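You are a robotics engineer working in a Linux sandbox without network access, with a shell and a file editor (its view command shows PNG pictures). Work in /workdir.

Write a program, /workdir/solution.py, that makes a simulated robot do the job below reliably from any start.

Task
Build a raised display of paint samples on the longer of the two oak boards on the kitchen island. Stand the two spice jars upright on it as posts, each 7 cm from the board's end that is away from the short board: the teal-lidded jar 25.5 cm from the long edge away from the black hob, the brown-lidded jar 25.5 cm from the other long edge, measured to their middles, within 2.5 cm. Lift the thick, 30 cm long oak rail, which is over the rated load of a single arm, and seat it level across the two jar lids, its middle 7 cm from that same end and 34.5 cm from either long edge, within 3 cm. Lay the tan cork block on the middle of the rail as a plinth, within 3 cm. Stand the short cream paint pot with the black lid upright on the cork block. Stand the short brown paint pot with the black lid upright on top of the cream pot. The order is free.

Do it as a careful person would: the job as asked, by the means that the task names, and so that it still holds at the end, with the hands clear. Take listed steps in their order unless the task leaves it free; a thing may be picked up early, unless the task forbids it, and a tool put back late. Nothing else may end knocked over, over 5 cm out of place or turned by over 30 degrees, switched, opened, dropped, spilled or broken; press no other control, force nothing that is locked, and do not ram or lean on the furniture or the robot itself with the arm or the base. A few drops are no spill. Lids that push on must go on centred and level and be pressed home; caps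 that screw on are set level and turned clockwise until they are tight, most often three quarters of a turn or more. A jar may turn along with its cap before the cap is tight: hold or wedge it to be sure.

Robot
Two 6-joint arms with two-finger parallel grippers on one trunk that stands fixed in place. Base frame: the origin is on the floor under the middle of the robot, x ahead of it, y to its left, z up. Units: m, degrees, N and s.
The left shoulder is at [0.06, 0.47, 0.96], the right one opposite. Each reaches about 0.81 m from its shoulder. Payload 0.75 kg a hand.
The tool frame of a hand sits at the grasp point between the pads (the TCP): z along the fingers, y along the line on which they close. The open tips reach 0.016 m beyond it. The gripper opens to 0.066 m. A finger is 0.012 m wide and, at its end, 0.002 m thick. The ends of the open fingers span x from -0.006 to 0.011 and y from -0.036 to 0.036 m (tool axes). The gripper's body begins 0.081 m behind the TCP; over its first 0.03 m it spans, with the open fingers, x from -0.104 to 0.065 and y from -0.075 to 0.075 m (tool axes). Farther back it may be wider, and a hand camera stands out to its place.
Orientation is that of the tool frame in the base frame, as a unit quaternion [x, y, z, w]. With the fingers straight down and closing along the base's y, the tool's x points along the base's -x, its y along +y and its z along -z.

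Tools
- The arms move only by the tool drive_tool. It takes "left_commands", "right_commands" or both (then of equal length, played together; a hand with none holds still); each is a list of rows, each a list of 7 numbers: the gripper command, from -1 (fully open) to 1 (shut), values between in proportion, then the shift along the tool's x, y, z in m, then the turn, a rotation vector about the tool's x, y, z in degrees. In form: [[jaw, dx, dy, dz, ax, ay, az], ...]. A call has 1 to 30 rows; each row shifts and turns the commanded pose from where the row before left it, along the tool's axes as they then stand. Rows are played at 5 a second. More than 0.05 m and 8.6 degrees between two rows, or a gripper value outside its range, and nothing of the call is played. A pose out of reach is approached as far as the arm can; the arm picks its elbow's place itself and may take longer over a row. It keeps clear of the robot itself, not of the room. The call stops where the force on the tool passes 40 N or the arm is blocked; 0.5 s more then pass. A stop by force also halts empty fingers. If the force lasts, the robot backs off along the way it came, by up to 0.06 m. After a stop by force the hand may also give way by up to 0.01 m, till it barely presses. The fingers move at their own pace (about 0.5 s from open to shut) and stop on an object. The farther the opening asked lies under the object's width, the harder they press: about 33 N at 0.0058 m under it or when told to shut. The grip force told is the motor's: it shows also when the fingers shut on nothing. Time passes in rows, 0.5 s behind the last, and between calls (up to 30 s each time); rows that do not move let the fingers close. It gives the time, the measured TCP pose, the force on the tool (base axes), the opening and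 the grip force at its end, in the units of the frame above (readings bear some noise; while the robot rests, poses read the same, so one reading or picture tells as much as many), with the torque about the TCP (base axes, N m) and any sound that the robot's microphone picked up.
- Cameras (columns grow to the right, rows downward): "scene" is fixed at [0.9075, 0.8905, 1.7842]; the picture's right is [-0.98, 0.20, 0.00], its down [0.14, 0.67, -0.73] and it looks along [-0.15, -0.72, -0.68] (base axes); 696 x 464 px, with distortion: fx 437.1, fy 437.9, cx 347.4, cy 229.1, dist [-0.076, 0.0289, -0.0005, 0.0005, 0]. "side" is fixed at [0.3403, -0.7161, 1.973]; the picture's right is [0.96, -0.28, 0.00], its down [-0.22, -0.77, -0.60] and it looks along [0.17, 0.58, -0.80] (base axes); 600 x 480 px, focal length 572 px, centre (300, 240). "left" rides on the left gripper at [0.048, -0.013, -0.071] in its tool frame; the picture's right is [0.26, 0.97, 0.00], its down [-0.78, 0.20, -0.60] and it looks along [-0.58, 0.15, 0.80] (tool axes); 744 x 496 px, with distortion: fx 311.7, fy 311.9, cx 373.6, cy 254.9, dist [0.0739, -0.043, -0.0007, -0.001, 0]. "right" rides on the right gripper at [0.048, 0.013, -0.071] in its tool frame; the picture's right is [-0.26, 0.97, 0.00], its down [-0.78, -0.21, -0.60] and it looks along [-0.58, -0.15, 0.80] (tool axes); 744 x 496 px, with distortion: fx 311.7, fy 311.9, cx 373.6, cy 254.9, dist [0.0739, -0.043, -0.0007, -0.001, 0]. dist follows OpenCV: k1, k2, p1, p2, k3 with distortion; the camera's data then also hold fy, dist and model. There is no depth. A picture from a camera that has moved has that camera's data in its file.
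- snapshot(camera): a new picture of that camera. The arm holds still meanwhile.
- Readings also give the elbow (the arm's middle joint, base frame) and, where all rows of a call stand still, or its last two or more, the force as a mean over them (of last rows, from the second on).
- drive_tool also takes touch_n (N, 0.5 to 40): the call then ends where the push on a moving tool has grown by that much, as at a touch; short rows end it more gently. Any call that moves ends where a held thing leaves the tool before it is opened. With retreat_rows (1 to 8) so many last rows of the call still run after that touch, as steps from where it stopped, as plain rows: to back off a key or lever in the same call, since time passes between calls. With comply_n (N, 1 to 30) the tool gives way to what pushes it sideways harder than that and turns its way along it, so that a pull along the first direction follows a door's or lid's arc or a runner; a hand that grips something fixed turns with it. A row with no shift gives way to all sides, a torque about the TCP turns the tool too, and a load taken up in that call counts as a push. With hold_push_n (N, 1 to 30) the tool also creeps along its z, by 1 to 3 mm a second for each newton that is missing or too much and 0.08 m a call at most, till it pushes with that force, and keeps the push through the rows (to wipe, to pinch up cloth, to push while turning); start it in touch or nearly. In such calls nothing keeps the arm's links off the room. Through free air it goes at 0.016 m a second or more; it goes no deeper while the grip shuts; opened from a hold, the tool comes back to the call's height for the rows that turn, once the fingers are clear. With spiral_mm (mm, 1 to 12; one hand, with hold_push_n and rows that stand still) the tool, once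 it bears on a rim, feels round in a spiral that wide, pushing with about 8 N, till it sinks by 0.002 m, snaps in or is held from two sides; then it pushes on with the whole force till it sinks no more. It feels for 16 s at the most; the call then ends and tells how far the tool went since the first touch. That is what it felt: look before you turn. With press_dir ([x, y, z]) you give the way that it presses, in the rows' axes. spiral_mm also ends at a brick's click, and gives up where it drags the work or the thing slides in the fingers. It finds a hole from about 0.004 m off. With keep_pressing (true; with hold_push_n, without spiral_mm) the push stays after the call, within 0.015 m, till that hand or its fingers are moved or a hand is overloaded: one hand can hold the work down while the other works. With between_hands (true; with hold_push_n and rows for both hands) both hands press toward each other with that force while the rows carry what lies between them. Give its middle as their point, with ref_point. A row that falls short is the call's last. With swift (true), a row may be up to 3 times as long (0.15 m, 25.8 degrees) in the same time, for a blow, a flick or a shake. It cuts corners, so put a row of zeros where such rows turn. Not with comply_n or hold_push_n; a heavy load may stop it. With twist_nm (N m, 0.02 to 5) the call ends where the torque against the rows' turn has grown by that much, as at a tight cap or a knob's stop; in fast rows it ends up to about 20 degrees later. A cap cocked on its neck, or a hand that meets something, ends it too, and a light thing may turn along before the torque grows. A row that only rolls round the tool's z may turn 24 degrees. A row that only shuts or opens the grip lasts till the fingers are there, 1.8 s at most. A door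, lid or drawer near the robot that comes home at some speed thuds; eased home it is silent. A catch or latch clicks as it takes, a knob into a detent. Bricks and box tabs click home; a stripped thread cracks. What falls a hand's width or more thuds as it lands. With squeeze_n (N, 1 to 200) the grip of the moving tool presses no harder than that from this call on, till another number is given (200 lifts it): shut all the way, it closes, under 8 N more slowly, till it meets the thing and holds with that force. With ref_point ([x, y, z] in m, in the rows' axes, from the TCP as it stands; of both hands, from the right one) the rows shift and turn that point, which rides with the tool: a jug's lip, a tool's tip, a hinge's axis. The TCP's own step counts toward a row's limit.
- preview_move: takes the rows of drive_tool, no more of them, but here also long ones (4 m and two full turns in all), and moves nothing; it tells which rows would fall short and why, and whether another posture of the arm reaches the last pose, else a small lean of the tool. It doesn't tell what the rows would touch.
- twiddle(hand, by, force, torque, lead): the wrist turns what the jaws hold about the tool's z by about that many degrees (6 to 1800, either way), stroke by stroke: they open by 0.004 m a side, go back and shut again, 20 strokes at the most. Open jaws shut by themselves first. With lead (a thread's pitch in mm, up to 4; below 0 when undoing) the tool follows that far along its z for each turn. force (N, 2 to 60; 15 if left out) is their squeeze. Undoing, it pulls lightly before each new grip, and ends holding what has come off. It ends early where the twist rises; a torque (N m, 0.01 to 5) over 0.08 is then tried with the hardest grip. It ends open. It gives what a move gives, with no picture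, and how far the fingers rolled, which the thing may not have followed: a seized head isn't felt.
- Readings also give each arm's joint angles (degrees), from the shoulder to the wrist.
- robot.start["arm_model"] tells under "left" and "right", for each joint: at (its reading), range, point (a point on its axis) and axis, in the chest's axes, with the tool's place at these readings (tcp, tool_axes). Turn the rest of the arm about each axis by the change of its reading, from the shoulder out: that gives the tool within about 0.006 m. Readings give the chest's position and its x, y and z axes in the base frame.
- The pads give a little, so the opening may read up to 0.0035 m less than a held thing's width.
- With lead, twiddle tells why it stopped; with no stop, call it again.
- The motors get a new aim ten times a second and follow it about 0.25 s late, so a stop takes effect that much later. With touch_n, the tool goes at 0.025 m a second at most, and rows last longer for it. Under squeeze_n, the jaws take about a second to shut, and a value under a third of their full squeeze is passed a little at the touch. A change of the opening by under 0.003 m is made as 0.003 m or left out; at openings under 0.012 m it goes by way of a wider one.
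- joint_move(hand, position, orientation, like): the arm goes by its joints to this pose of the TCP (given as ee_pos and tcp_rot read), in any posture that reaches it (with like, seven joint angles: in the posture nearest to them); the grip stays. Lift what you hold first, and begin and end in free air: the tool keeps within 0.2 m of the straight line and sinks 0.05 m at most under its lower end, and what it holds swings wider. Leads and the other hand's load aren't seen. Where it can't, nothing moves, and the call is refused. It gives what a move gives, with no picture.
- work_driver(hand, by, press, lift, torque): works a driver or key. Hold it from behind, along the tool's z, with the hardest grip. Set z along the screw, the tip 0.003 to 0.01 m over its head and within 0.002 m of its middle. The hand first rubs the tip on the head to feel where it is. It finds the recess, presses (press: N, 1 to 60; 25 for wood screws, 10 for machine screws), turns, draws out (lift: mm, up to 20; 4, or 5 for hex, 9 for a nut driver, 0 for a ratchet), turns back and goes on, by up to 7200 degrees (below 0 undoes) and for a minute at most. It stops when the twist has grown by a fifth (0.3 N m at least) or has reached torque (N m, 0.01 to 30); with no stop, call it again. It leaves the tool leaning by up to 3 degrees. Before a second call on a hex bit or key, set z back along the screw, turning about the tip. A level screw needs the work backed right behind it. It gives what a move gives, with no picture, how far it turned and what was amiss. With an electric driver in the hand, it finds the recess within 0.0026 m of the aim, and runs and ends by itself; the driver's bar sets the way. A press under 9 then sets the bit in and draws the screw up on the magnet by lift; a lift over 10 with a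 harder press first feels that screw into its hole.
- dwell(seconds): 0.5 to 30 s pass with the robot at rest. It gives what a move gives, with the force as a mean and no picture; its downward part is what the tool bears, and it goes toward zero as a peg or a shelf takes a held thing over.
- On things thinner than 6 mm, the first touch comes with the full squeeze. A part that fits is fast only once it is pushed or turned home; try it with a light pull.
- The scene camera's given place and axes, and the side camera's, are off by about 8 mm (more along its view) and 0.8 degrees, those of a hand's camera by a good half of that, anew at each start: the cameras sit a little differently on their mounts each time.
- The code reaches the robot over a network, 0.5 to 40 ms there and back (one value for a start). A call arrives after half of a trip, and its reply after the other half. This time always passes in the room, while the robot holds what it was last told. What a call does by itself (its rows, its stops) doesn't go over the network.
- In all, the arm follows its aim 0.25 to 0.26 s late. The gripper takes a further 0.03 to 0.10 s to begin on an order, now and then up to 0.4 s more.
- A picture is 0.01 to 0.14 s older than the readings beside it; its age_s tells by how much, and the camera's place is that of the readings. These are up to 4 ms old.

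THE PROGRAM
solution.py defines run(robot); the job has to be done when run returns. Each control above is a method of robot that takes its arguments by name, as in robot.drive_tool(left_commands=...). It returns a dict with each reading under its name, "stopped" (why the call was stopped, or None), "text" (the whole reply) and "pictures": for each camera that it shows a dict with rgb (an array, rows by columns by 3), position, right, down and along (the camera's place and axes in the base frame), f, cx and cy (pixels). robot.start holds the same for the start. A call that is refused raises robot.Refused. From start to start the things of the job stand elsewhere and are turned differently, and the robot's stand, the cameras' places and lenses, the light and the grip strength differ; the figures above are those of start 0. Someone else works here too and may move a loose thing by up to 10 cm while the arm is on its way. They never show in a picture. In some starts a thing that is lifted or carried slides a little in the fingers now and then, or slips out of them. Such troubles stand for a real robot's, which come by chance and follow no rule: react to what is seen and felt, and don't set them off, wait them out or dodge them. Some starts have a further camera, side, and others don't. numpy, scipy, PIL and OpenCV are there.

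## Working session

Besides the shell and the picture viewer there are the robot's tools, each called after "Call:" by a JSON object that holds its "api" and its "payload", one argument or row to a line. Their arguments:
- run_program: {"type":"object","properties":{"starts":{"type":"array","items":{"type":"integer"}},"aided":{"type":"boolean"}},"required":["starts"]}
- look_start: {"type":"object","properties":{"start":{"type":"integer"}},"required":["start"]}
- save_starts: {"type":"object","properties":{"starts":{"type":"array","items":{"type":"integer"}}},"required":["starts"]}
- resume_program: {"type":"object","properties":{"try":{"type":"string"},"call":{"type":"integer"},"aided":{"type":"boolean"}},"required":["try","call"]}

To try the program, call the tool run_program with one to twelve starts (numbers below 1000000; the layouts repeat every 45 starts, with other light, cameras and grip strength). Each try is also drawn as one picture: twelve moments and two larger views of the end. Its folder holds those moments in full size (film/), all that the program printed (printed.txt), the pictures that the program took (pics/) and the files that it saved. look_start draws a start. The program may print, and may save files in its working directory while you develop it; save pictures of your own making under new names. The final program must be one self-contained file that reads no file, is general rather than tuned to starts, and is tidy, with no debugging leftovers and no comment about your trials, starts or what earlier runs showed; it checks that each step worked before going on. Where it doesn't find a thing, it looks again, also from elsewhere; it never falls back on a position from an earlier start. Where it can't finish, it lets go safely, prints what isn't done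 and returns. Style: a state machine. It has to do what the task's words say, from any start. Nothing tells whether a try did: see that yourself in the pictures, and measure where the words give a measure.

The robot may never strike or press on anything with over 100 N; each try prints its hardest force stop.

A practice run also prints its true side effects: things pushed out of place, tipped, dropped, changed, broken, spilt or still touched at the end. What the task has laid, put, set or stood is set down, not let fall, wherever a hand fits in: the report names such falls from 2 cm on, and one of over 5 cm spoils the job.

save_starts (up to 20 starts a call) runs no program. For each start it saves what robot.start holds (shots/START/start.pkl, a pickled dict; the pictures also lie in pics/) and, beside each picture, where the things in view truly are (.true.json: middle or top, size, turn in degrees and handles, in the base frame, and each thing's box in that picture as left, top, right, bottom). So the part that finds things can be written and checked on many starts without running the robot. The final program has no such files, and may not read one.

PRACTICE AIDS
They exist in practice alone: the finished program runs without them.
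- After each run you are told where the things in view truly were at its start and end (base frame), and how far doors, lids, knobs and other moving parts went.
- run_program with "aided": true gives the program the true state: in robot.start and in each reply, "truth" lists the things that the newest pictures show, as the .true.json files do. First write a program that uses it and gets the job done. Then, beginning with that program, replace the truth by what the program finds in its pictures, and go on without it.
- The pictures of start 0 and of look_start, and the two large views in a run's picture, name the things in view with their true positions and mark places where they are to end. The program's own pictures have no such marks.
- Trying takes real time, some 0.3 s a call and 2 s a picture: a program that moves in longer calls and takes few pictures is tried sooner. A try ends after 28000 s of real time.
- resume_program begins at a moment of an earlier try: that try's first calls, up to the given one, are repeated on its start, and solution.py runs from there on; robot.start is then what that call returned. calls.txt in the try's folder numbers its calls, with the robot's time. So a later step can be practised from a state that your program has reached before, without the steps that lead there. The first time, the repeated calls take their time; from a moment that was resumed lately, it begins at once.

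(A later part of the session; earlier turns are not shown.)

```bash
cd /workdir; cat > /tmp/a.py <<'E'
import pickle, json, glob, numpy as np
s=pickle.load(open('shots/0/start.pkl','rb'))
for k,v in s.items():
    if k=='pictures':
        for c,p in v.items(): print(c,{kk:(vv if kk!='rgb' else vv.shape) for kk,vv in p.items()})
    else: print(k,':',v)
for i in range(20):
    s=pickle.load(open(f'shots/{i}/start.pkl','rb'))
    print('==',i,list(s['pictures']), s['left_ee_pos'], s['right_ee_pos'], s['chest position'])
    for c in ('scene','side'):
        if c in s['pictures']:
            p=s['pictures'][c]; print('   ',c,p['position'],p['along'],p['f'],p['rgb'].shape)
    T={}
    for f in glob.glob(f'shots/{i}/pics/*.true.json'):
        for t in json.load(open(f))['things']:
            T[(t['name'],tuple(t.get('centre',t.get('top'))))]=t
    for k in sorted(T): print('   ',k,T[k]['size'],T[k]['yaw'],T[k].get('tilt'))
E
python3 /tmp/a.py
```

```text
stopped : None
text : t: 0.0
left_ee_pos: [0.2742, 0.2249, 1.2075]
left_tcp_rot: [0.0, 1.0, 0.004, -0.003]
left_wrist_force: [-0.2, 0.3, -1.4]
left_wrist_torque: [0.04, 0.05, -0.02]
left_finger_gap: 0.0661
left_grip_force: 0.0
left_joint angles: [48.9, 1.4, 0.0, 58.9, 0.0, 120.3, 48.8]
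left_elbow: [0.104, 0.4199, 1.2581]
right_ee_pos: [0.3007, -0.4696, 1.1585]
right_tcp_rot: [0.002, 1.0, 0.001, -0.003]
right_wrist_force: [0.8, -0.4, 0.0]
right_wrist_torque: [0.0, 0.0, 0.06]
right_finger_gap: 0.0661
right_grip_force: 0.1
right_joint angles: [0.0, -19.2, 0.0, 90.7, 0.1, 108.9, 0.1]
right_elbow: [0.0172, -0.4701, 1.2629]
chest position: [-0.0001, -0.0, 0.96]
chest axes: [[1.0, 0.0, 0.0], [0.0, 1.0, 0.0], [0.0, 0.0, 1.0]]
t : 0.0
left_ee_pos : [0.2742, 0.2249, 1.2075]
left_tcp_rot : [0.0, 1.0, 0.004, -0.003]
left_wrist_force : [-0.2, 0.3, -1.4]
left_wrist_torque : [0.04, 0.05, -0.02]
left_finger_gap : 0.0661
left_grip_force : 0.0
left_joint angles : [48.9, 1.4, 0.0, 58.9, 0.0, 120.3, 48.8]
left_elbow : [0.104, 0.4199, 1.2581]
right_ee_pos : [0.3007, -0.4696, 1.1585]
right_tcp_rot : [0.002, 1.0, 0.001, -0.003]
right_wrist_force : [0.8, -0.4, 0.0]
right_wrist_torque : [0.0, 0.0, 0.06]
right_finger_gap : 0.0661
right_grip_force : 0.1
right_joint angles : [0.0, -19.2, 0.0, 90.7, 0.1, 108.9, 0.1]
right_elbow : [0.0172, -0.4701, 1.2629]
chest position : [-0.0001, -0.0, 0.96]
chest axes : [[1.0, 0.0, 0.0], [0.0, 1.0, 0.0], [0.0, 0.0, 1.0]]
scene {'position': array([0.9075, 0.8905, 1.7842]), 'right': array([-0.9795,  0.2012,  0.    ]), 'down': array([ 0.137 ,  0.6671, -0.7323]), 'along': array([-0.1473, -0.7173, -0.681 ]), 'f': 437.1, 'cx': 347.4, 'cy': 229.1, 'fy': 437.9, 'dist': array([-0.076 ,  0.0289, -0.0005,  0.0005,  0.    ]), 'model': 'radial', 'age_s': 0.047, 'rgb': (464, 696, 3)}
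right {'position': array([ 0.2528, -0.4563,  1.2296]), 'right': array([2.571e-01, 9.664e-01, 6.000e-04]), 'down': array([ 0.7778, -0.2073,  0.5933]), 'along': array([ 0.5735, -0.1521, -0.805 ]), 'f': 311.7, 'cx': 373.6, 'cy': 254.9, 'fy': 311.9, 'dist': array([ 0.0739, -0.043 , -0.0007, -0.001 ,  0.    ]), 'model': 'radial', 'age_s': 0.029, 'rgb': (496, 744, 3)}
left {'position': array([0.227 , 0.2116, 1.2777]), 'right': array([-0.257 ,  0.9664,  0.0084]), 'down': array([0.7779, 0.2017, 0.5952]), 'along': array([ 0.5734,  0.1595, -0.8036]), 'f': 311.7, 'cx': 373.6, 'cy': 254.9, 'fy': 311.9, 'dist': array([ 0.0739, -0.043 , -0.0007, -0.001 ,  0.    ]), 'model': 'radial', 'age_s': 0.045, 'rgb': (496, 744, 3)}
side {'position': array([ 0.3403, -0.7161,  1.973 ]), 'right': array([ 0.9599, -0.2805,  0.    ]), 'down': array([-0.2241, -0.7668, -0.6016]), 'along': array([ 0.1687,  0.5774, -0.7988]), 'f': 571.6, 'cx': 300.0, 'cy': 240.0, 'age_s': 0.027, 'rgb': (480, 600, 3)}
arm_model : {'left': {'at': [48.88, 1.42, 0.0, 58.85, -0.03, 120.3, 48.78], 'range': [[-175.0, 175.0], [-104.0, 70.0], [0.0, 0.0], [2.0, 178.0], [-175.0, 175.0], [-105.0, 126.0], [-175.0, 175.0]], 'point': [[0.06, 0.47, -0.048], [0.06, 0.47, 0.0], [0.06, 0.47, 0.0], [0.104, 0.4196, 0.2984], [0.2183, 0.2887, 0.3976], [0.2754, 0.2233, 0.4472], [0.2747, 0.2241, 0.3425]], 'axis': [[0.0, 0.0, -1.0], [0.7533, 0.6577, 0.0], [0.0, 0.0, 0.0], [0.7533, 0.6577, 0.0], [-0.5711, 0.6541, -0.4959], [0.7531, 0.6579, 0.0005], [0.0061, -0.0078, 1.0]], 'slides': [False, False, False, False, False, False, False], 'tcp': [0.2742, 0.2249, 0.2475], 'tool_axes': [[-1.0, 0.0005, 0.0053], [0.0006, 1.0, 0.0078], [-0.0053, 0.0078, -1.0]]}, 'right': {'at': [-0.02, -19.24, 0.0, 90.7, 0.11, 108.88, 0.14], 'range': [[-175.0, 175.0], [-104.0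, 70.0], [0.0, 0.0], [2.0, 178.0], [-175.0, 175.0], [-105.0, 126.0], [-175.0, 175.0]], 'point': [[0.06, -0.47, -0.0481], [0.06, -0.47, 0.0], [0.06, -0.47, 0.0], [0.0174, -0.47, 0.3029], [0.207, -0.47, 0.3664], [0.3018, -0.4701, 0.3982], [0.3012, -0.4699, 0.2935]], 'axis': [[0.0, 0.0, 1.0], [0.0003, 1.0, 0.0], [0.0, 0.0, 0.0], [0.0003, 1.0, 0.0], [0.9481, -0.0003, 0.3179], [-0.0003, 1.0, 0.0018], [-0.0061, 0.0018, -1.0]], 'slides': [False, False, False, False, False, False, False], 'tcp': [0.3007, -0.4697, 0.1985], 'tool_axes': [[-1.0, 0.0029, 0.0053], [0.0029, 1.0, 0.0018], [-0.0053, 0.0018, -1.0]]}}
== 0 ['scene', 'right', 'left', 'side'] [0.2742, 0.2249, 1.2075] [0.3007, -0.4696, 1.1585] [-0.0001, -0.0, 0.96]
    scene [0.9075 0.8905 1.7842] [-0.1473 -0.7173 -0.681 ] 437.1 (464, 696, 3)
    side [ 0.3403 -0.7161  1.973 ] [ 0.1687  0.5774 -0.7988] 571.6 (480, 600, 3)
    ('brown touch-up paint pot', (0.41, -0.26, 0.928)) [0.042, 0.042, 0.048] -180.0 0
    ('cork sanding block', (0.4, 0.34, 0.918)) [0.1, 0.058, 0.028] -180.0 0
    ('cream touch-up paint pot', (0.461, 0.194, 0.928)) [0.042, 0.042, 0.048] -26.0 0
    ('lid', (0.39, -0.17, 0.998)) [0.039, 0.039, 0.018] 180.0 0
    ('lid', (0.39, 0.25, 0.998)) [0.039, 0.039, 0.018] 180.0 0
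    ('long oak board', (0.884, 0.05, 0.904)) [0.96, 0.56] -180.0 None
    ('oak plinth rail', (0.57, 0.04, 1.034)) [0.3, 0.09, 0.04] -90.0 0
    ('spice jar', (0.39, -0.17, 0.954)) [0.043, 0.043, 0.1] -180.0 0
    ('spice jar', (0.39, 0.25, 0.954)) [0.043, 0.043, 0.1] -180.0 0
    ('white cable drum', (0.57, 0.04, 0.959)) [0.196, 0.196, 0.11] 180.0 0
== 1 ['scene', 'right', 'left', 'side'] [0.286, 0.2094, 1.2071] [0.3006, -0.4706, 1.1586] [0.0001, -0.0001, 0.9597]
    scene [0.7532 0.7088 1.9911] [-0.0371 -0.5529 -0.8324] 451.4 (464, 696, 3)
    side [ 0.4645 -0.7514  1.9918] [ 0.1063  0.6263 -0.7723] 551.9 (480, 600, 3)
    ('brown touch-up paint pot', (0.41, -0.26, 0.928)) [0.042, 0.042, 0.048] 180.0 0
    ('cork sanding block', (0.4, 0.34, 0.918)) [0.1, 0.058, 0.028] 180.0 0
    ('cream touch-up paint pot', (0.553, 0.335, 0.928)) [0.042, 0.042, 0.048] 159.0 0
    ('lid', (0.39, -0.17, 0.998)) [0.039, 0.039, 0.018] 180.0 0
    ('lid', (0.39, 0.25, 0.998)) [0.039, 0.039, 0.018] 180.0 0
    ('long oak board', (0.884, 0.05, 0.904)) [0.96, 0.56] 180.0 None
    ('oak plinth rail', (0.57, 0.04, 1.034)) [0.3, 0.09, 0.04] -90.0 0
    ('spice jar', (0.39, -0.17, 0.954)) [0.043, 0.043, 0.1] 180.0 0
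    ('spice jar', (0.39, 0.25, 0.954)) [0.043, 0.043, 0.1] 180.0 0
    ('white cable drum', (0.57, 0.04, 0.959)) [0.196, 0.196, 0.11] 180.0 0
== 2 ['scene', 'right', 'left', 'side'] [0.2984, 0.1915, 1.2075] [0.3005, -0.4705, 1.1582] [0.0, -0.0, 0.9599]
    scene [0.8887 0.9467 1.7154] [-0.0859 -0.7813 -0.6182] 417.1 (464, 696, 3)
    side [ 0.7175 -1.0463  1.7166] [-0.0399  0.8427 -0.537 ] 498.0 (480, 600, 3)
    ('brown touch-up paint pot', (0.46, -0.26, 0.928)) [0.042, 0.042, 0.048] -180.0 0
    ('cork sanding block', (0.45, 0.34, 0.918)) [0.1, 0.058, 0.028] -180.0 0
    ('cream touch-up paint pot', (0.531, 0.228, 0.928)) [0.042, 0.042, 0.048] -20.0 0
    ('lid', (0.44, -0.17, 0.998)) [0.039, 0.039, 0.018] 180.0 0
    ('lid', (0.44, 0.25, 0.998)) [0.039, 0.039, 0.018] 180.0 0
    ('long oak board', (0.934, 0.05, 0.904)) [0.96, 0.56] -180.0 None
    ('oak plinth rail', (0.62, 0.04, 1.034)) [0.3, 0.09, 0.04] -90.0 0
    ('spice jar', (0.44, -0.17, 0.954)) [0.043, 0.043, 0.1] -180.0 0
    ('spice jar', (0.44, 0.25, 0.954)) [0.043, 0.043, 0.1] -180.0 0
    ('white cable drum', (0.62, 0.04, 0.959)) [0.196, 0.196, 0.11] 180.0 0
== 3 ['scene', 'right', 'left', 'side'] [0.2912, 0.2021, 1.2067] [0.3007, -0.4701, 1.1584] [-0.0001, 0.0, 0.9599]
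    scene [1.0568 0.9051 1.7901] [-0.2246 -0.6776 -0.7003] 423.9 (464, 696, 3)
    side [0.3247 0.8103 1.7897] [ 0.329  -0.5961 -0.7324] 408.9 (480, 600, 3)
    ('brown touch-up paint pot', (0.46, -0.21, 0.928)) [0.042, 0.042, 0.048] -180.0 0
    ('cork sanding block', (0.45, 0.39, 0.918)) [0.1, 0.058, 0.028] -180.0 0
    ('cream touch-up paint pot', (0.574, 0.227, 0.928)) [0.042, 0.042, 0.048] 89.0 0
    ('lid', (0.44, -0.12, 0.998)) [0.039, 0.039, 0.018] 180.0 0
    ('lid', (0.44, 0.3, 0.998)) [0.039, 0.039, 0.018] 180.0 0
    ('long oak board', (0.934, 0.1, 0.904)) [0.96, 0.56] -180.0 None
    ('oak plinth rail', (0.62, 0.09, 1.034)) [0.3, 0.09, 0.04] -90.0 0
    ('spice jar', (0.44, -0.12, 0.954)) [0.043, 0.043, 0.1] -180.0 0
    ('spice jar', (0.44, 0.3, 0.954)) [0.043, 0.043, 0.1] -180.0 0
    ('white cable drum', (0.62, 0.09, 0.959)) [0.196, 0.196, 0.11] 180.0 0
== 4 ['scene', 'right', 'left', 'side'] [0.2687, 0.2315, 1.2075] [0.3007, -0.4698, 1.1581] [-0.0001, -0.0001, 0.96]
    scene [ 1.263  -0.8655  1.7745] [-0.4565  0.7179 -0.5256] 453.9 (464, 696, 3)
    side [0.9717 0.8859 1.7729] [-0.166  -0.7161 -0.678 ] 436.7 (480, 600, 3)
    ('brown touch-up paint pot', (0.41, -0.26, 0.928)) [0.042, 0.042, 0.048] 180.0 0
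    ('cork sanding block', (0.4, 0.34, 0.918)) [0.1, 0.058, 0.028] 180.0 0
    ('cream touch-up paint pot', (0.579, 0.316, 0.928)) [0.042, 0.042, 0.048] 101.0 0
    ('lid', (0.39, -0.17, 0.998)) [0.039, 0.039, 0.018] 180.0 0
    ('lid', (0.39, 0.25, 0.998)) [0.039, 0.039, 0.018] 180.0 0
    ('long oak board', (0.884, 0.05, 0.904)) [0.96, 0.56] 180.0 None
    ('oak plinth rail', (0.57, 0.04, 1.034)) [0.3, 0.09, 0.04] -90.0 0
    ('spice jar', (0.39, -0.17, 0.954)) [0.043, 0.043, 0.1] 180.0 0
    ('spice jar', (0.39, 0.25, 0.954)) [0.043, 0.043, 0.1] 180.0 0
    ('white cable drum', (0.57, 0.04, 0.959)) [0.196, 0.196, 0.11] 180.0 0
== 5 ['scene', 'right', 'left', 'side'] [0.2526, 0.1431, 1.2062] [0.3007, -0.4704, 1.158] [-0.0001, -0.0, 0.9599]
    scene [0.9351 0.8526 1.7761] [-0.1729 -0.7118 -0.6807] 440.2 (464, 696, 3)
    side [1.0523 1.4464 2.2188] [-0.1718 -0.746  -0.6434] 659.4 (480, 600, 3)
    ('brown touch-up paint pot', (0.41, -0.31, 0.928)) [0.042, 0.042, 0.048] 180.0 0
    ('cork sanding block', (0.4, 0.29, 0.918)) [0.1, 0.058, 0.028] 180.0 0
    ('cream touch-up paint pot', (0.571, 0.235, 0.928)) [0.042, 0.042, 0.048] 46.0 0
    ('lid', (0.39, -0.22, 0.998)) [0.039, 0.039, 0.018] 180.0 0
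    ('lid', (0.39, 0.2, 0.998)) [0.039, 0.039, 0.018] 180.0 0
    ('long oak board', (0.884, 0.0, 0.904)) [0.96, 0.56] 180.0 None
    ('oak plinth rail', (0.57, -0.01, 1.034)) [0.3, 0.09, 0.04] -90.0 0
    ('spice jar', (0.39, -0.22, 0.954)) [0.043, 0.043, 0.1] 180.0 0
    ('spice jar', (0.39, 0.2, 0.954)) [0.043, 0.043, 0.1] 180.0 0
    ('white cable drum', (0.57, -0.01, 0.959)) [0.196, 0.196, 0.11] 180.0 0
== 6 ['scene', 'right', 'left', 'side'] [0.3059, 0.1793, 1.2067] [0.3006, -0.4701, 1.1583] [-0.0, 0.0001, 0.9598]
    scene [0.5861 0.7243 1.9249] [ 0.1151 -0.5811 -0.8057] 452.2 (464, 696, 3)
    side [ 1.2114 -0.7473  1.9264] [-0.4229  0.6261 -0.6551] 430.7 (480, 600, 3)
    ('brown touch-up paint pot', (0.41, -0.31, 0.928)) [0.042, 0.042, 0.048] 180.0 0
    ('cork sanding block', (0.4, 0.29, 0.918)) [0.1, 0.058, 0.028] 180.0 0
    ('cream touch-up paint pot', (0.55, 0.265, 0.928)) [0.042, 0.042, 0.048] -9.0 0
    ('lid', (0.39, -0.22, 0.998)) [0.039, 0.039, 0.018] 180.0 0
    ('lid', (0.39, 0.2, 0.998)) [0.039, 0.039, 0.018] 180.0 0
    ('long oak board', (0.884, 0.0, 0.904)) [0.96, 0.56] 180.0 None
    ('oak plinth rail', (0.57, -0.01, 1.034)) [0.3, 0.09, 0.04] -90.0 0
    ('spice jar', (0.39, -0.22, 0.954)) [0.043, 0.043, 0.1] 180.0 0
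    ('spice jar', (0.39, 0.2, 0.954)) [0.043, 0.043, 0.1] 180.0 0
    ('white cable drum', (0.57, -0.01, 0.959)) [0.196, 0.196, 0.11] 180.0 0
== 7 ['scene', 'right', 'left', 'side'] [0.2644, 0.2364, 1.2077] [0.3005, -0.4706, 1.1586] [0.0001, 0.0001, 0.9599]
    scene [ 0.9898 -0.9845  1.7524] [-0.2675  0.8129 -0.5173] 480.6 (464, 696, 3)
    side [ 1.6017 -0.5378  1.7519] [-0.6695  0.4813 -0.5658] 427.6 (480, 600, 3)
    ('brown touch-up paint pot', (0.41, -0.21, 0.928)) [0.042, 0.042, 0.048] 180.0 0
    ('cork sanding block', (0.4, 0.39, 0.918)) [0.1, 0.058, 0.028] 180.0 0
    ('cream touch-up paint pot', (0.624, 0.328, 0.928)) [0.042, 0.042, 0.048] 179.0 0
    ('lid', (0.39, -0.12, 0.998)) [0.039, 0.039, 0.018] 180.0 0
    ('lid', (0.39, 0.3, 0.998)) [0.039, 0.039, 0.018] 180.0 0
    ('long oak board', (0.884, 0.1, 0.904)) [0.96, 0.56] 180.0 None
    ('oak plinth rail', (0.57, 0.09, 1.034)) [0.3, 0.09, 0.04] -90.0 0
    ('spice jar', (0.39, -0.12, 0.954)) [0.043, 0.043, 0.1] 180.0 0
    ('spice jar', (0.39, 0.3, 0.954)) [0.043, 0.043, 0.1] 180.0 0
    ('white cable drum', (0.57, 0.09, 0.959)) [0.196, 0.196, 0.11] -180.0 0
== 8 ['scene', 'right', 'left', 'side'] [0.3059, 0.1802, 1.2065] [0.3003, -0.4704, 1.1586] [-0.0001, -0.0, 0.9601]
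    scene [0.8671 0.7027 1.9903] [-0.1399 -0.5517 -0.8222] 424.0 (464, 696, 3)
    side [ 1.2894 -0.7767  2.3241] [-0.3891  0.5369 -0.7486] 554.1 (480, 600, 3)
    ('brown touch-up paint pot', (0.41, -0.26, 0.928)) [0.042, 0.042, 0.048] 180.0 0
    ('cork sanding block', (0.4, 0.34, 0.918)) [0.1, 0.058, 0.028] 180.0 0
    ('cream touch-up paint pot', (0.446, 0.178, 0.928)) [0.042, 0.042, 0.048] -84.0 0
    ('lid', (0.39, -0.17, 0.998)) [0.039, 0.039, 0.018] 180.0 0
    ('lid', (0.39, 0.25, 0.998)) [0.039, 0.039, 0.018] 180.0 0
    ('long oak board', (0.884, 0.05, 0.904)) [0.96, 0.56] 180.0 None
    ('oak plinth rail', (0.57, 0.04, 1.034)) [0.3, 0.09, 0.04] -90.0 0
    ('spice jar', (0.39, -0.17, 0.954)) [0.043, 0.043, 0.1] 180.0 0
    ('spice jar', (0.39, 0.25, 0.954)) [0.043, 0.043, 0.1] 180.0 0
    ('white cable drum', (0.57, 0.04, 0.959)) [0.196, 0.196, 0.11] 180.0 0
== 9 ['scene', 'right', 'left', 'side'] [0.3005, 0.4705, 1.1583] [0.3004, -0.4703, 1.1581] [0.0001, 0.0001, 0.9602]
    scene [0.1388 0.4926 1.9071] [ 0.3415 -0.3932 -0.8537] 453.5 (464, 696, 3)
    side [1.0262 0.9316 1.6768] [-0.2651 -0.7461 -0.6108] 393.4 (480, 600, 3)
    ('brown touch-up paint pot', (0.41, -0.31, 0.928)) [0.042, 0.042, 0.048] -180.0 0
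    ('cork sanding block', (0.4, 0.29, 0.918)) [0.1, 0.058, 0.028] -180.0 0
    ('cream touch-up paint pot', (0.536, 0.254, 0.928)) [0.042, 0.042, 0.048] 52.0 0
    ('lid', (0.39, -0.22, 0.998)) [0.039, 0.039, 0.018] 180.0 0
    ('lid', (0.39, 0.2, 0.998)) [0.039, 0.039, 0.018] 180.0 0
    ('long oak board', (0.884, 0.0, 0.904)) [0.96, 0.56] -180.0 None
    ('oak plinth rail', (0.57, -0.01, 1.034)) [0.3, 0.09, 0.04] -90.0 0
    ('spice jar', (0.39, -0.22, 0.954)) [0.043, 0.043, 0.1] -180.0 0
    ('spice jar', (0.39, 0.2, 0.954)) [0.043, 0.043, 0.1] -180.0 0
== 10 ['scene', 'right', 'left', 'side'] [0.2928, 0.1998, 1.2074] [0.301, -0.4696, 1.1584] [-0.0001, 0.0, 0.96]
    scene [1.1468 1.51   2.1548] [-0.2214 -0.7656 -0.604 ] 578.8 (464, 696, 3)
    side [0.9943 0.9046 1.7394] [-0.2125 -0.718  -0.6629] 412.9 (480, 600, 3)
    ('brown touch-up paint pot', (0.41, -0.26, 0.928)) [0.042, 0.042, 0.048] 180.0 0
    ('cork sanding block', (0.4, 0.34, 0.918)) [0.1, 0.058, 0.028] 180.0 0
    ('cream touch-up paint pot', (0.498, 0.19, 0.928)) [0.042, 0.042, 0.048] -161.0 0
    ('lid', (0.39, -0.17, 0.998)) [0.039, 0.039, 0.018] 180.0 0
    ('lid', (0.39, 0.25, 0.998)) [0.039, 0.039, 0.018] 180.0 0
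    ('long oak board', (0.884, 0.05, 0.904)) [0.96, 0.56] 180.0 None
    ('oak plinth rail', (0.57, 0.04, 1.034)) [0.3, 0.09, 0.04] -90.0 0
    ('spice jar', (0.39, -0.17, 0.954)) [0.043, 0.043, 0.1] 180.0 0
    ('spice jar', (0.39, 0.25, 0.954)) [0.043, 0.043, 0.1] 180.0 0
    ('white cable drum', (0.57, 0.04, 0.959)) [0.196, 0.196, 0.11] 180.0 0
== 11 ['scene', 'right', 'left', 'side'] [0.2761, 0.2217, 1.2081] [0.3004, -0.4704, 1.1588] [0.0, -0.0001, 0.9601]
    scene [ 1.4841 -0.4981  1.9   ] [-0.5952  0.4287 -0.6797] 474.6 (464, 696, 3)
    side [0.5923 0.6331 2.0358] [ 0.0996 -0.4464 -0.8893] 427.2 (480, 600, 3)
    ('brown touch-up paint pot', (0.41, -0.26, 0.928)) [0.042, 0.042, 0.048] 180.0 0
    ('cork sanding block', (0.4, 0.34, 0.918)) [0.1, 0.058, 0.028] 180.0 0
    ('cream touch-up paint pot', (0.512, 0.334, 0.928)) [0.042, 0.042, 0.048] 77.0 0
    ('lid', (0.39, -0.17, 0.998)) [0.039, 0.039, 0.018] 180.0 0
    ('lid', (0.39, 0.25, 0.998)) [0.039, 0.039, 0.018] 180.0 0
    ('long oak board', (0.884, 0.05, 0.904)) [0.96, 0.56] 180.0 None
    ('oak plinth rail', (0.57, 0.04, 1.034)) [0.3, 0.09, 0.04] -90.0 0
    ('spice jar', (0.39, -0.17, 0.954)) [0.043, 0.043, 0.1] 180.0 0
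    ('spice jar', (0.39, 0.25, 0.954)) [0.043, 0.043, 0.1] 180.0 0
    ('white cable drum', (0.57, 0.04, 0.959)) [0.196, 0.196, 0.11] 180.0 0
== 12 ['scene', 'right', 'left', 'side'] [0.3029, 0.1852, 1.2073] [0.3006, -0.47, 1.1585] [0.0, 0.0, 0.9601]
    scene [ 1.7345 -0.6777  2.084 ] [-0.6215  0.4429 -0.6462] 578.8 (464, 696, 3)
    side [0.9333 0.9589 2.2244] [-0.1482 -0.6003 -0.7859] 574.5 (480, 600, 3)
    ('brown touch-up paint pot', (0.41, -0.26, 0.928)) [0.042, 0.042, 0.048] 180.0 0
    ('cork sanding block', (0.4, 0.34, 0.918)) [0.1, 0.058, 0.028] 180.0 0
    ('cream touch-up paint pot', (0.581, 0.241, 0.928)) [0.042, 0.042, 0.048] -153.0 0
    ('lid', (0.39, -0.17, 0.998)) [0.039, 0.039, 0.018] 180.0 0
    ('lid', (0.39, 0.25, 0.998)) [0.039, 0.039, 0.018] 180.0 0
    ('long oak board', (0.884, 0.05, 0.904)) [0.96, 0.56] 180.0 None
    ('oak plinth rail', (0.57, 0.04, 1.034)) [0.3, 0.09, 0.04] -90.0 0
    ('spice jar', (0.39, -0.17, 0.954)) [0.043, 0.043, 0.1] 180.0 0
    ('spice jar', (0.39, 0.25, 0.954)) [0.043, 0.043, 0.1] 180.0 0
    ('white cable drum', (0.57, 0.04, 0.959)) [0.196, 0.196, 0.11] -180.0 0
== 13 ['scene', 'right', 'left', 'side'] [0.2833, 0.2137, 1.2077] [0.3007, -0.4705, 1.158] [-0.0002, -0.0002, 0.96]
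    scene [0.2588 0.8619 1.7084] [ 0.3556 -0.6522 -0.6695] 439.6 (464, 696, 3)
    side [1.6484 0.0822 1.8711] [-0.6505 -0.0265 -0.7591] 404.3 (480, 600, 3)
    ('brown touch-up paint pot', (0.41, -0.21, 0.928)) [0.042, 0.042, 0.048] -180.0 0
    ('cork sanding block', (0.4, 0.39, 0.918)) [0.1, 0.058, 0.028] -180.0 0
    ('cream touch-up paint pot', (0.464, 0.259, 0.928)) [0.042, 0.042, 0.048] 100.0 0
    ('lid', (0.39, -0.12, 0.998)) [0.039, 0.039, 0.018] 180.0 0
    ('lid', (0.39, 0.3, 0.998)) [0.039, 0.039, 0.018] 180.0 0
    ('long oak board', (0.884, 0.1, 0.904)) [0.96, 0.56] -180.0 None
    ('oak plinth rail', (0.57, 0.09, 1.034)) [0.3, 0.09, 0.04] -90.0 0
    ('spice jar', (0.39, -0.12, 0.954)) [0.043, 0.043, 0.1] 180.0 0
    ('spice jar', (0.39, 0.3, 0.954)) [0.043, 0.043, 0.1] 180.0 0
    ('white cable drum', (0.57, 0.09, 0.959)) [0.196, 0.196, 0.11] 180.0 0
== 14 ['scene', 'right', 'left', 'side'] [0.2943, 0.1984, 1.2071] [0.3005, -0.4703, 1.1583] [0.0, 0.0001, 0.9599]
    scene [ 1.5368 -0.9787  2.0199] [-0.5155  0.6375 -0.5726] 578.8 (464, 696, 3)
    side [0.858  1.1595 2.019 ] [-0.0829 -0.7472 -0.6594] 534.4 (480, 600, 3)
    ('brown touch-up paint pot', (0.41, -0.26, 0.928)) [0.042, 0.042, 0.048] 180.0 0
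    ('cork sanding block', (0.4, 0.34, 0.918)) [0.1, 0.058, 0.028] 180.0 0
    ('cream touch-up paint pot', (0.568, 0.318, 0.928)) [0.042, 0.042, 0.048] -50.0 0
    ('lid', (0.39, -0.17, 0.998)) [0.039, 0.039, 0.018] 180.0 0
    ('lid', (0.39, 0.25, 0.998)) [0.039, 0.039, 0.018] 180.0 0
    ('long oak board', (0.884, 0.05, 0.904)) [0.96, 0.56] 180.0 None
    ('oak plinth rail', (0.57, 0.04, 1.034)) [0.3, 0.09, 0.04] -90.0 0
    ('spice jar', (0.39, -0.17, 0.954)) [0.043, 0.043, 0.1] 180.0 0
    ('spice jar', (0.39, 0.25, 0.954)) [0.043, 0.043, 0.1] 180.0 0
    ('white cable drum', (0.57, 0.04, 0.959)) [0.196, 0.196, 0.11] -180.0 0
== 15 ['scene', 'right', 'left', 'side'] [0.2879, 0.2071, 1.2082] [0.3003, -0.4699, 1.1582] [-0.0, -0.0, 0.9598]
    scene [ 1.3549 -0.389   2.0466] [-0.5127  0.3359 -0.7901] 488.1 (464, 696, 3)
    side [0.8406 0.6612 2.0251] [-0.1195 -0.5257 -0.8423] 438.4 (480, 600, 3)
    ('brown touch-up paint pot', (0.41, -0.26, 0.928)) [0.042, 0.042, 0.048] 180.0 0
    ('cork sanding block', (0.4, 0.34, 0.918)) [0.1, 0.058, 0.028] 180.0 0
    ('cream touch-up paint pot', (0.546, 0.331, 0.928)) [0.042, 0.042, 0.048] 53.0 0
    ('lid', (0.39, -0.17, 0.998)) [0.039, 0.039, 0.018] 180.0 0
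    ('lid', (0.39, 0.25, 0.998)) [0.039, 0.039, 0.018] 180.0 0
    ('long oak board', (0.884, 0.05, 0.904)) [0.96, 0.56] 180.0 None
    ('oak plinth rail', (0.57, 0.04, 1.034)) [0.3, 0.09, 0.04] -90.0 0
    ('spice jar', (0.39, -0.17, 0.954)) [0.043, 0.043, 0.1] 180.0 0
    ('spice jar', (0.39, 0.25, 0.954)) [0.043, 0.043, 0.1] 180.0 0
    ('white cable drum', (0.57, 0.04, 0.959)) [0.196, 0.196, 0.11] 180.0 0
== 16 ['scene', 'right', 'left', 'side'] [0.2987, 0.1912, 1.2067] [0.3004, -0.4701, 1.1581] [-0.0, -0.0001, 0.9598]
    scene [ 0.9593 -0.8679  1.9109] [-0.2381  0.7232 -0.6483] 486.6 (464, 696, 3)
    side [ 1.4797 -0.4825  1.9104] [-0.5876  0.4132 -0.6957] 444.9 (480, 600, 3)
    ('brown touch-up paint pot', (0.41, -0.26, 0.928)) [0.042, 0.042, 0.048] -180.0 0
    ('cork sanding block', (0.4, 0.34, 0.918)) [0.1, 0.058, 0.028] -180.0 0
    ('cream touch-up paint pot', (0.642, 0.326, 0.928)) [0.042, 0.042, 0.048] 91.0 0
    ('lid', (0.39, -0.17, 0.998)) [0.039, 0.039, 0.018] 180.0 0
    ('lid', (0.39, 0.25, 0.998)) [0.039, 0.039, 0.018] 180.0 0
    ('long oak board', (0.884, 0.05, 0.904)) [0.96, 0.56] -180.0 None
    ('oak plinth rail', (0.57, 0.04, 1.034)) [0.3, 0.09, 0.04] -90.0 0
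    ('spice jar', (0.39, -0.17, 0.954)) [0.043, 0.043, 0.1] -180.0 0
    ('spice jar', (0.39, 0.25, 0.954)) [0.043, 0.043, 0.1] -180.0 0
    ('white cable drum', (0.57, 0.04, 0.959)) [0.196, 0.196, 0.11] 180.0 0
== 17 ['scene', 'right', 'left', 'side'] [0.2702, 0.2293, 1.208] [0.3004, -0.4699, 1.1579] [-0.0002, 0.0, 0.9598]
    scene [0.6511 0.9172 1.8084] [ 0.0622 -0.6977 -0.7137] 421.4 (464, 696, 3)
    side [1.1859 1.4587 2.2632] [-0.2426 -0.7134 -0.6575] 659.4 (480, 600, 3)
    ('brown touch-up paint pot', (0.41, -0.21, 0.928)) [0.042, 0.042, 0.048] 180.0 0
    ('cork sanding block', (0.4, 0.39, 0.918)) [0.1, 0.058, 0.028] 180.0 0
    ('cream touch-up paint pot', (0.541, 0.274, 0.928)) [0.042, 0.042, 0.048] -130.0 0
    ('lid', (0.39, -0.12, 0.998)) [0.039, 0.039, 0.018] 180.0 0
    ('lid', (0.39, 0.3, 0.998)) [0.039, 0.039, 0.018] 180.0 0
    ('long oak board', (0.884, 0.1, 0.904)) [0.96, 0.56] 180.0 None
    ('oak plinth rail', (0.57, 0.09, 1.034)) [0.3, 0.09, 0.04] -90.0 0
    ('spice jar', (0.39, -0.12, 0.954)) [0.043, 0.043, 0.1] 180.0 0
    ('spice jar', (0.39, 0.3, 0.954)) [0.043, 0.043, 0.1] 180.0 0
    ('white cable drum', (0.57, 0.09, 0.959)) [0.196, 0.196, 0.11] -180.0 0
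== 18 ['scene', 'right', 'left', 'side'] [0.3004, 0.4699, 1.1581] [0.3005, -0.4706, 1.1588] [0.0, 0.0001, 0.96]
    scene [0.8033 0.6537 2.0156] [-0.0886 -0.5204 -0.8493] 460.2 (464, 696, 3)
    side [ 0.699  -0.6626  2.0084] [-0.0567  0.5172 -0.854 ] 441.0 (480, 600, 3)
    ('brown touch-up paint pot', (0.41, -0.31, 0.928)) [0.042, 0.042, 0.048] -180.0 0
    ('cork sanding block', (0.4, 0.29, 0.918)) [0.1, 0.058, 0.028] -180.0 0
    ('cream touch-up paint pot', (0.484, 0.17, 0.928)) [0.042, 0.042, 0.048] -88.0 0
    ('lid', (0.39, -0.22, 0.998)) [0.039, 0.039, 0.018] 180.0 0
    ('lid', (0.39, 0.2, 0.998)) [0.039, 0.039, 0.018] 180.0 0
    ('long oak board', (0.884, 0.0, 0.904)) [0.96, 0.56] -180.0 None
    ('oak plinth rail', (0.57, -0.01, 1.034)) [0.3, 0.09, 0.04] -90.0 0
    ('spice jar', (0.39, -0.22, 0.954)) [0.043, 0.043, 0.1] -180.0 0
    ('spice jar', (0.39, 0.2, 0.954)) [0.043, 0.043, 0.1] -180.0 0
== 19 ['scene', 'right', 'left', 'side'] [0.2908, 0.2027, 1.2074] [0.3008, -0.4702, 1.1587] [-0.0, -0.0001, 0.9601]
    scene [0.9918 0.7391 1.9328] [-0.2318 -0.5512 -0.8016] 388.2 (464, 696, 3)
    side [0.2678 0.856  1.6672] [ 0.3494 -0.6797 -0.645 ] 404.4 (480, 600, 3)
    ('brown touch-up paint pot', (0.41, -0.26, 0.928)) [0.042, 0.042, 0.048] 180.0 0
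    ('cork sanding block', (0.4, 0.34, 0.918)) [0.1, 0.058, 0.028] 180.0 0
    ('cream touch-up paint pot', (0.583, 0.288, 0.928)) [0.042, 0.042, 0.048] 99.0 0
    ('lid', (0.39, -0.17, 0.998)) [0.039, 0.039, 0.018] 180.0 0
    ('lid', (0.39, 0.25, 0.998)) [0.039, 0.039, 0.018] 180.0 0
    ('long oak board', (0.884, 0.05, 0.904)) [0.96, 0.56] 180.0 None
    ('oak plinth rail', (0.57, 0.04, 1.034)) [0.3, 0.09, 0.04] -90.0 0
    ('spice jar', (0.39, -0.17, 0.954)) [0.043, 0.043, 0.1] 180.0 0
    ('spice jar', (0.39, 0.25, 0.954)) [0.043, 0.043, 0.1] 180.0 0
    ('white cable drum', (0.57, 0.04, 0.959)) [0.196, 0.196, 0.11] 180.0 0
```

```bash
cd /workdir; mkdir -p dev view; cat > dev/mont.py <<'E'
import sys, cv2, numpy as np
def mont(files, out, cols=2, scale=1.0):
    ims=[cv2.imread(f) if isinstance(f,str) else f for f in files]
    ims=[cv2.resize(i,None,fx=scale,fy=scale,interpolation=cv2.INTER_AREA if scale<1 else cv2.INTER_CUBIC) for i in ims]
    h=max(i.shape[0] for i in ims); w=max(i.shape[1] for i in ims)
    rows=(len(ims)+cols-1)//cols
    M=np.zeros((rows*h,cols*w,3),np.uint8)
    for k,i in enumerate(ims):
        r,c=divmod(k,cols); M[r*h:r*h+i.shape[0],c*w:c*w+i.shape[1]]=i
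    cv2.imwrite(out,M)
if __name__=='__main__':
    mont(sys.argv[4:],sys.argv[1],int(sys.argv[2]),float(sys.argv[3]))
E
python3 dev/mont.py view/a.png 2 1.0 shots/0/pics/000_{scene,side,left,right}.png
python3 dev/mont.py view/b.png 3 0.8 shots/{1,4,7,9,10,11,12,13,18}/pics/000_scene.png
```

```text
(no output)
```

View /workdir/view/a.png

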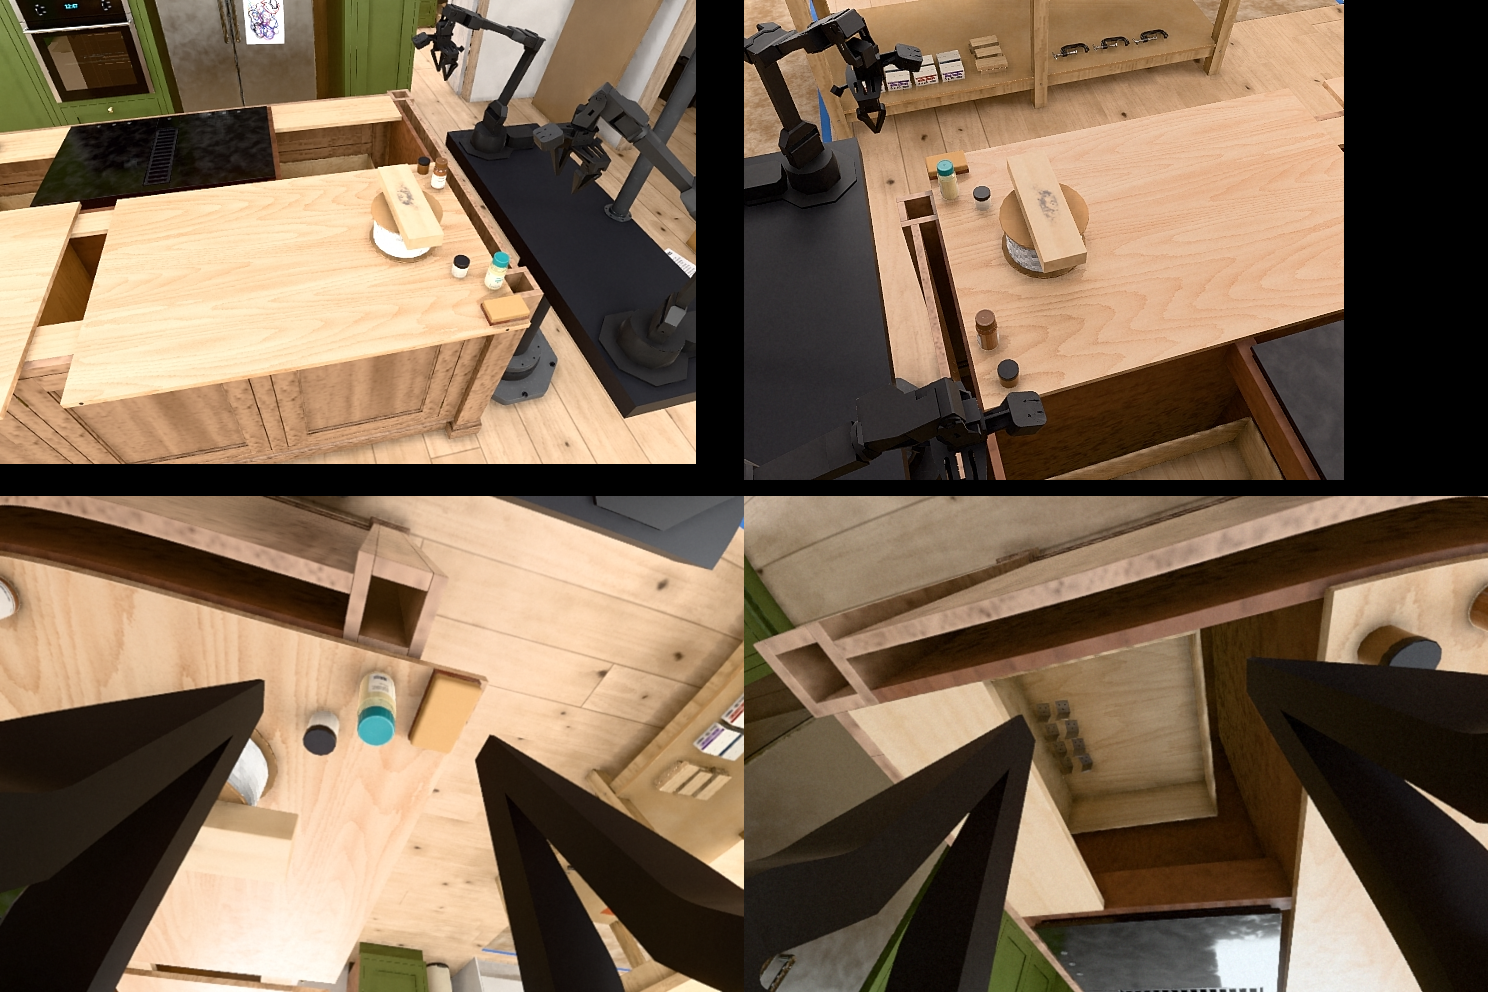

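View /workdir/view/b.png

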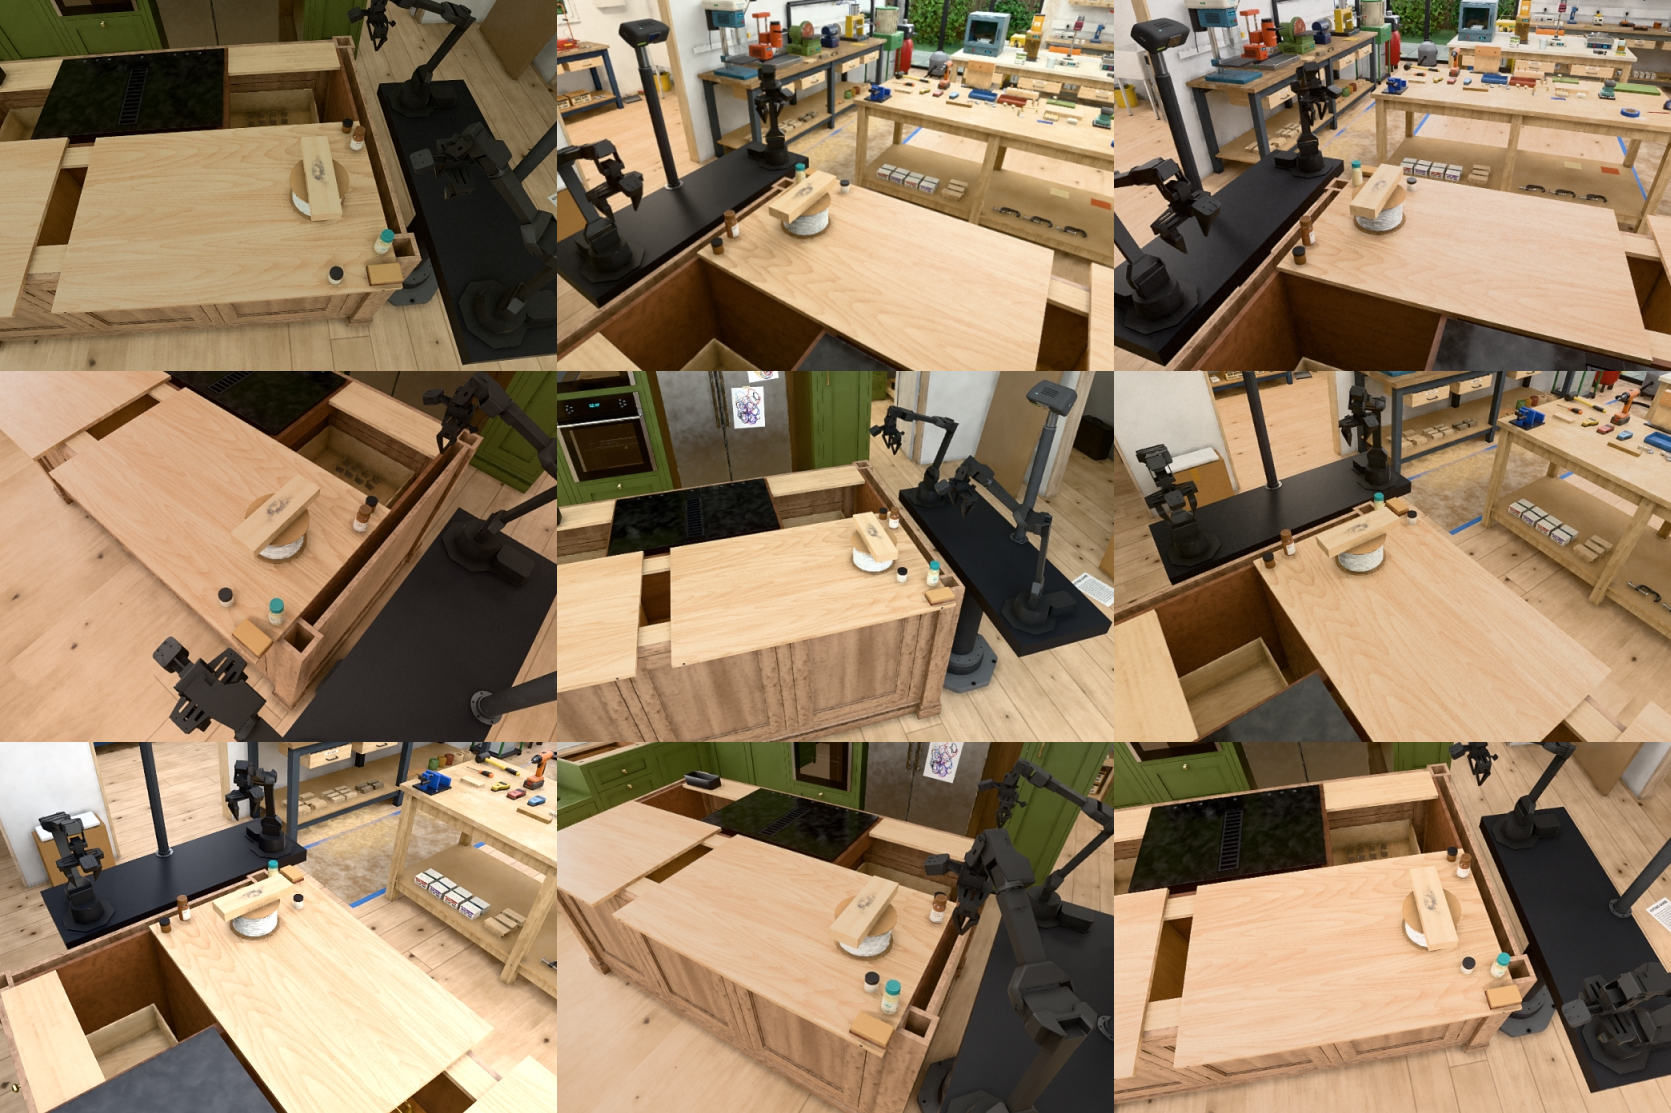

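Call:
{"api": "save_starts", "payload": {
  "starts": [20,21,22,23,24,25,26,27,28,29,30,31,32,33,34,35,36,37,38,39]
}}

```text
shots/20: start.pkl, pics/000_scene.true.json, pics/000_right.true.json, pics/000_left.true.json, pics/000_side.true.json
shots/21: start.pkl, pics/000_scene.true.json, pics/000_right.true.json, pics/000_left.true.json, pics/000_side.true.json
shots/22: start.pkl, pics/000_scene.true.json, pics/000_right.true.json, pics/000_left.true.json, pics/000_side.true.json
shots/23: start.pkl, pics/000_scene.true.json, pics/000_right.true.json, pics/000_left.true.json, pics/000_side.true.json
shots/24: start.pkl, pics/000_scene.true.json, pics/000_right.true.json, pics/000_left.true.json, pics/000_side.true.json
shots/25: start.pkl, pics/000_scene.true.json, pics/000_right.true.json, pics/000_left.true.json, pics/000_side.true.json
shots/26: start.pkl, pics/000_scene.true.json, pics/000_right.true.json, pics/000_left.true.json, pics/000_side.true.json
shots/27: start.pkl, pics/000_scene.true.json, pics/000_right.true.json, pics/000_left.true.json, pics/000_side.true.json
shots/28: start.pkl, pics/000_scene.true.json, pics/000_right.true.json, pics/000_left.true.json, pics/000_side.true.json
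shots/29: start.pkl, pics/000_scene.true.json, pics/000_right.true.json, pics/000_left.true.json, pics/000_side.true.json
shots/30: start.pkl, pics/000_scene.true.json, pics/000_right.true.json, pics/000_left.true.json, pics/000_side.true.json
shots/31: start.pkl, pics/000_scene.true.json, pics/000_right.true.json, pics/000_left.true.json, pics/000_side.true.json
shots/32: start.pkl, pics/000_scene.true.json, pics/000_right.true.json, pics/000_left.true.json, pics/000_side.true.json
shots/33: start.pkl, pics/000_scene.true.json, pics/000_right.true.json, pics/000_left.true.json, pics/000_side.true.json
shots/34: start.pkl, pics/000_scene.true.json, pics/000_right.true.json, pics/000_left.true.json, pics/000_side.true.json
shots/35: start.pkl, pics/000_scene.true.json, pics/000_right.true.json, pics/000_left.true.json, pics/000_side.true.json
shots/36: start.pkl, pics/000_scene.true.json, pics/000_right.true.json, pics/000_left.true.json, pics/000_side.true.json
shots/37: start.pkl, pics/000_scene.true.json, pics/000_right.true.json, pics/000_left.true.json, pics/000_side.true.json
shots/38: start.pkl, pics/000_scene.true.json, pics/000_right.true.json, pics/000_left.true.json, pics/000_side.true.json
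shots/39: start.pkl, pics/000_scene.true.json, pics/000_right.true.json, pics/000_left.true.json, pics/000_side.true.json
```

Call:
{"api": "save_starts", "payload": {
  "starts": [40,41,42,43,44,45,46,47,1000,123456]
}}

```text
shots/40: start.pkl, pics/000_scene.true.json, pics/000_right.true.json, pics/000_left.true.json, pics/000_side.true.json
shots/41: start.pkl, pics/000_scene.true.json, pics/000_right.true.json, pics/000_left.true.json, pics/000_side.true.json
shots/42: start.pkl, pics/000_scene.true.json, pics/000_right.true.json, pics/000_left.true.json, pics/000_side.true.json
shots/43: start.pkl, pics/000_scene.true.json, pics/000_right.true.json, pics/000_left.true.json, pics/000_side.true.json
shots/44: start.pkl, pics/000_scene.true.json, pics/000_right.true.json, pics/000_left.true.json, pics/000_side.true.json
shots/45: start.pkl, pics/000_scene.true.json, pics/000_right.true.json, pics/000_left.true.json, pics/000_side.true.json
shots/46: start.pkl, pics/000_scene.true.json, pics/000_right.true.json, pics/000_left.true.json, pics/000_side.true.json
shots/47: start.pkl, pics/000_scene.true.json, pics/000_right.true.json, pics/000_left.true.json, pics/000_side.true.json
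shots/1000: start.pkl, pics/000_scene.true.json, pics/000_right.true.json, pics/000_left.true.json, pics/000_side.true.json
shots/123456: start.pkl, pics/000_scene.true.json, pics/000_right.true.json, pics/000_left.true.json, pics/000_side.true.json
```

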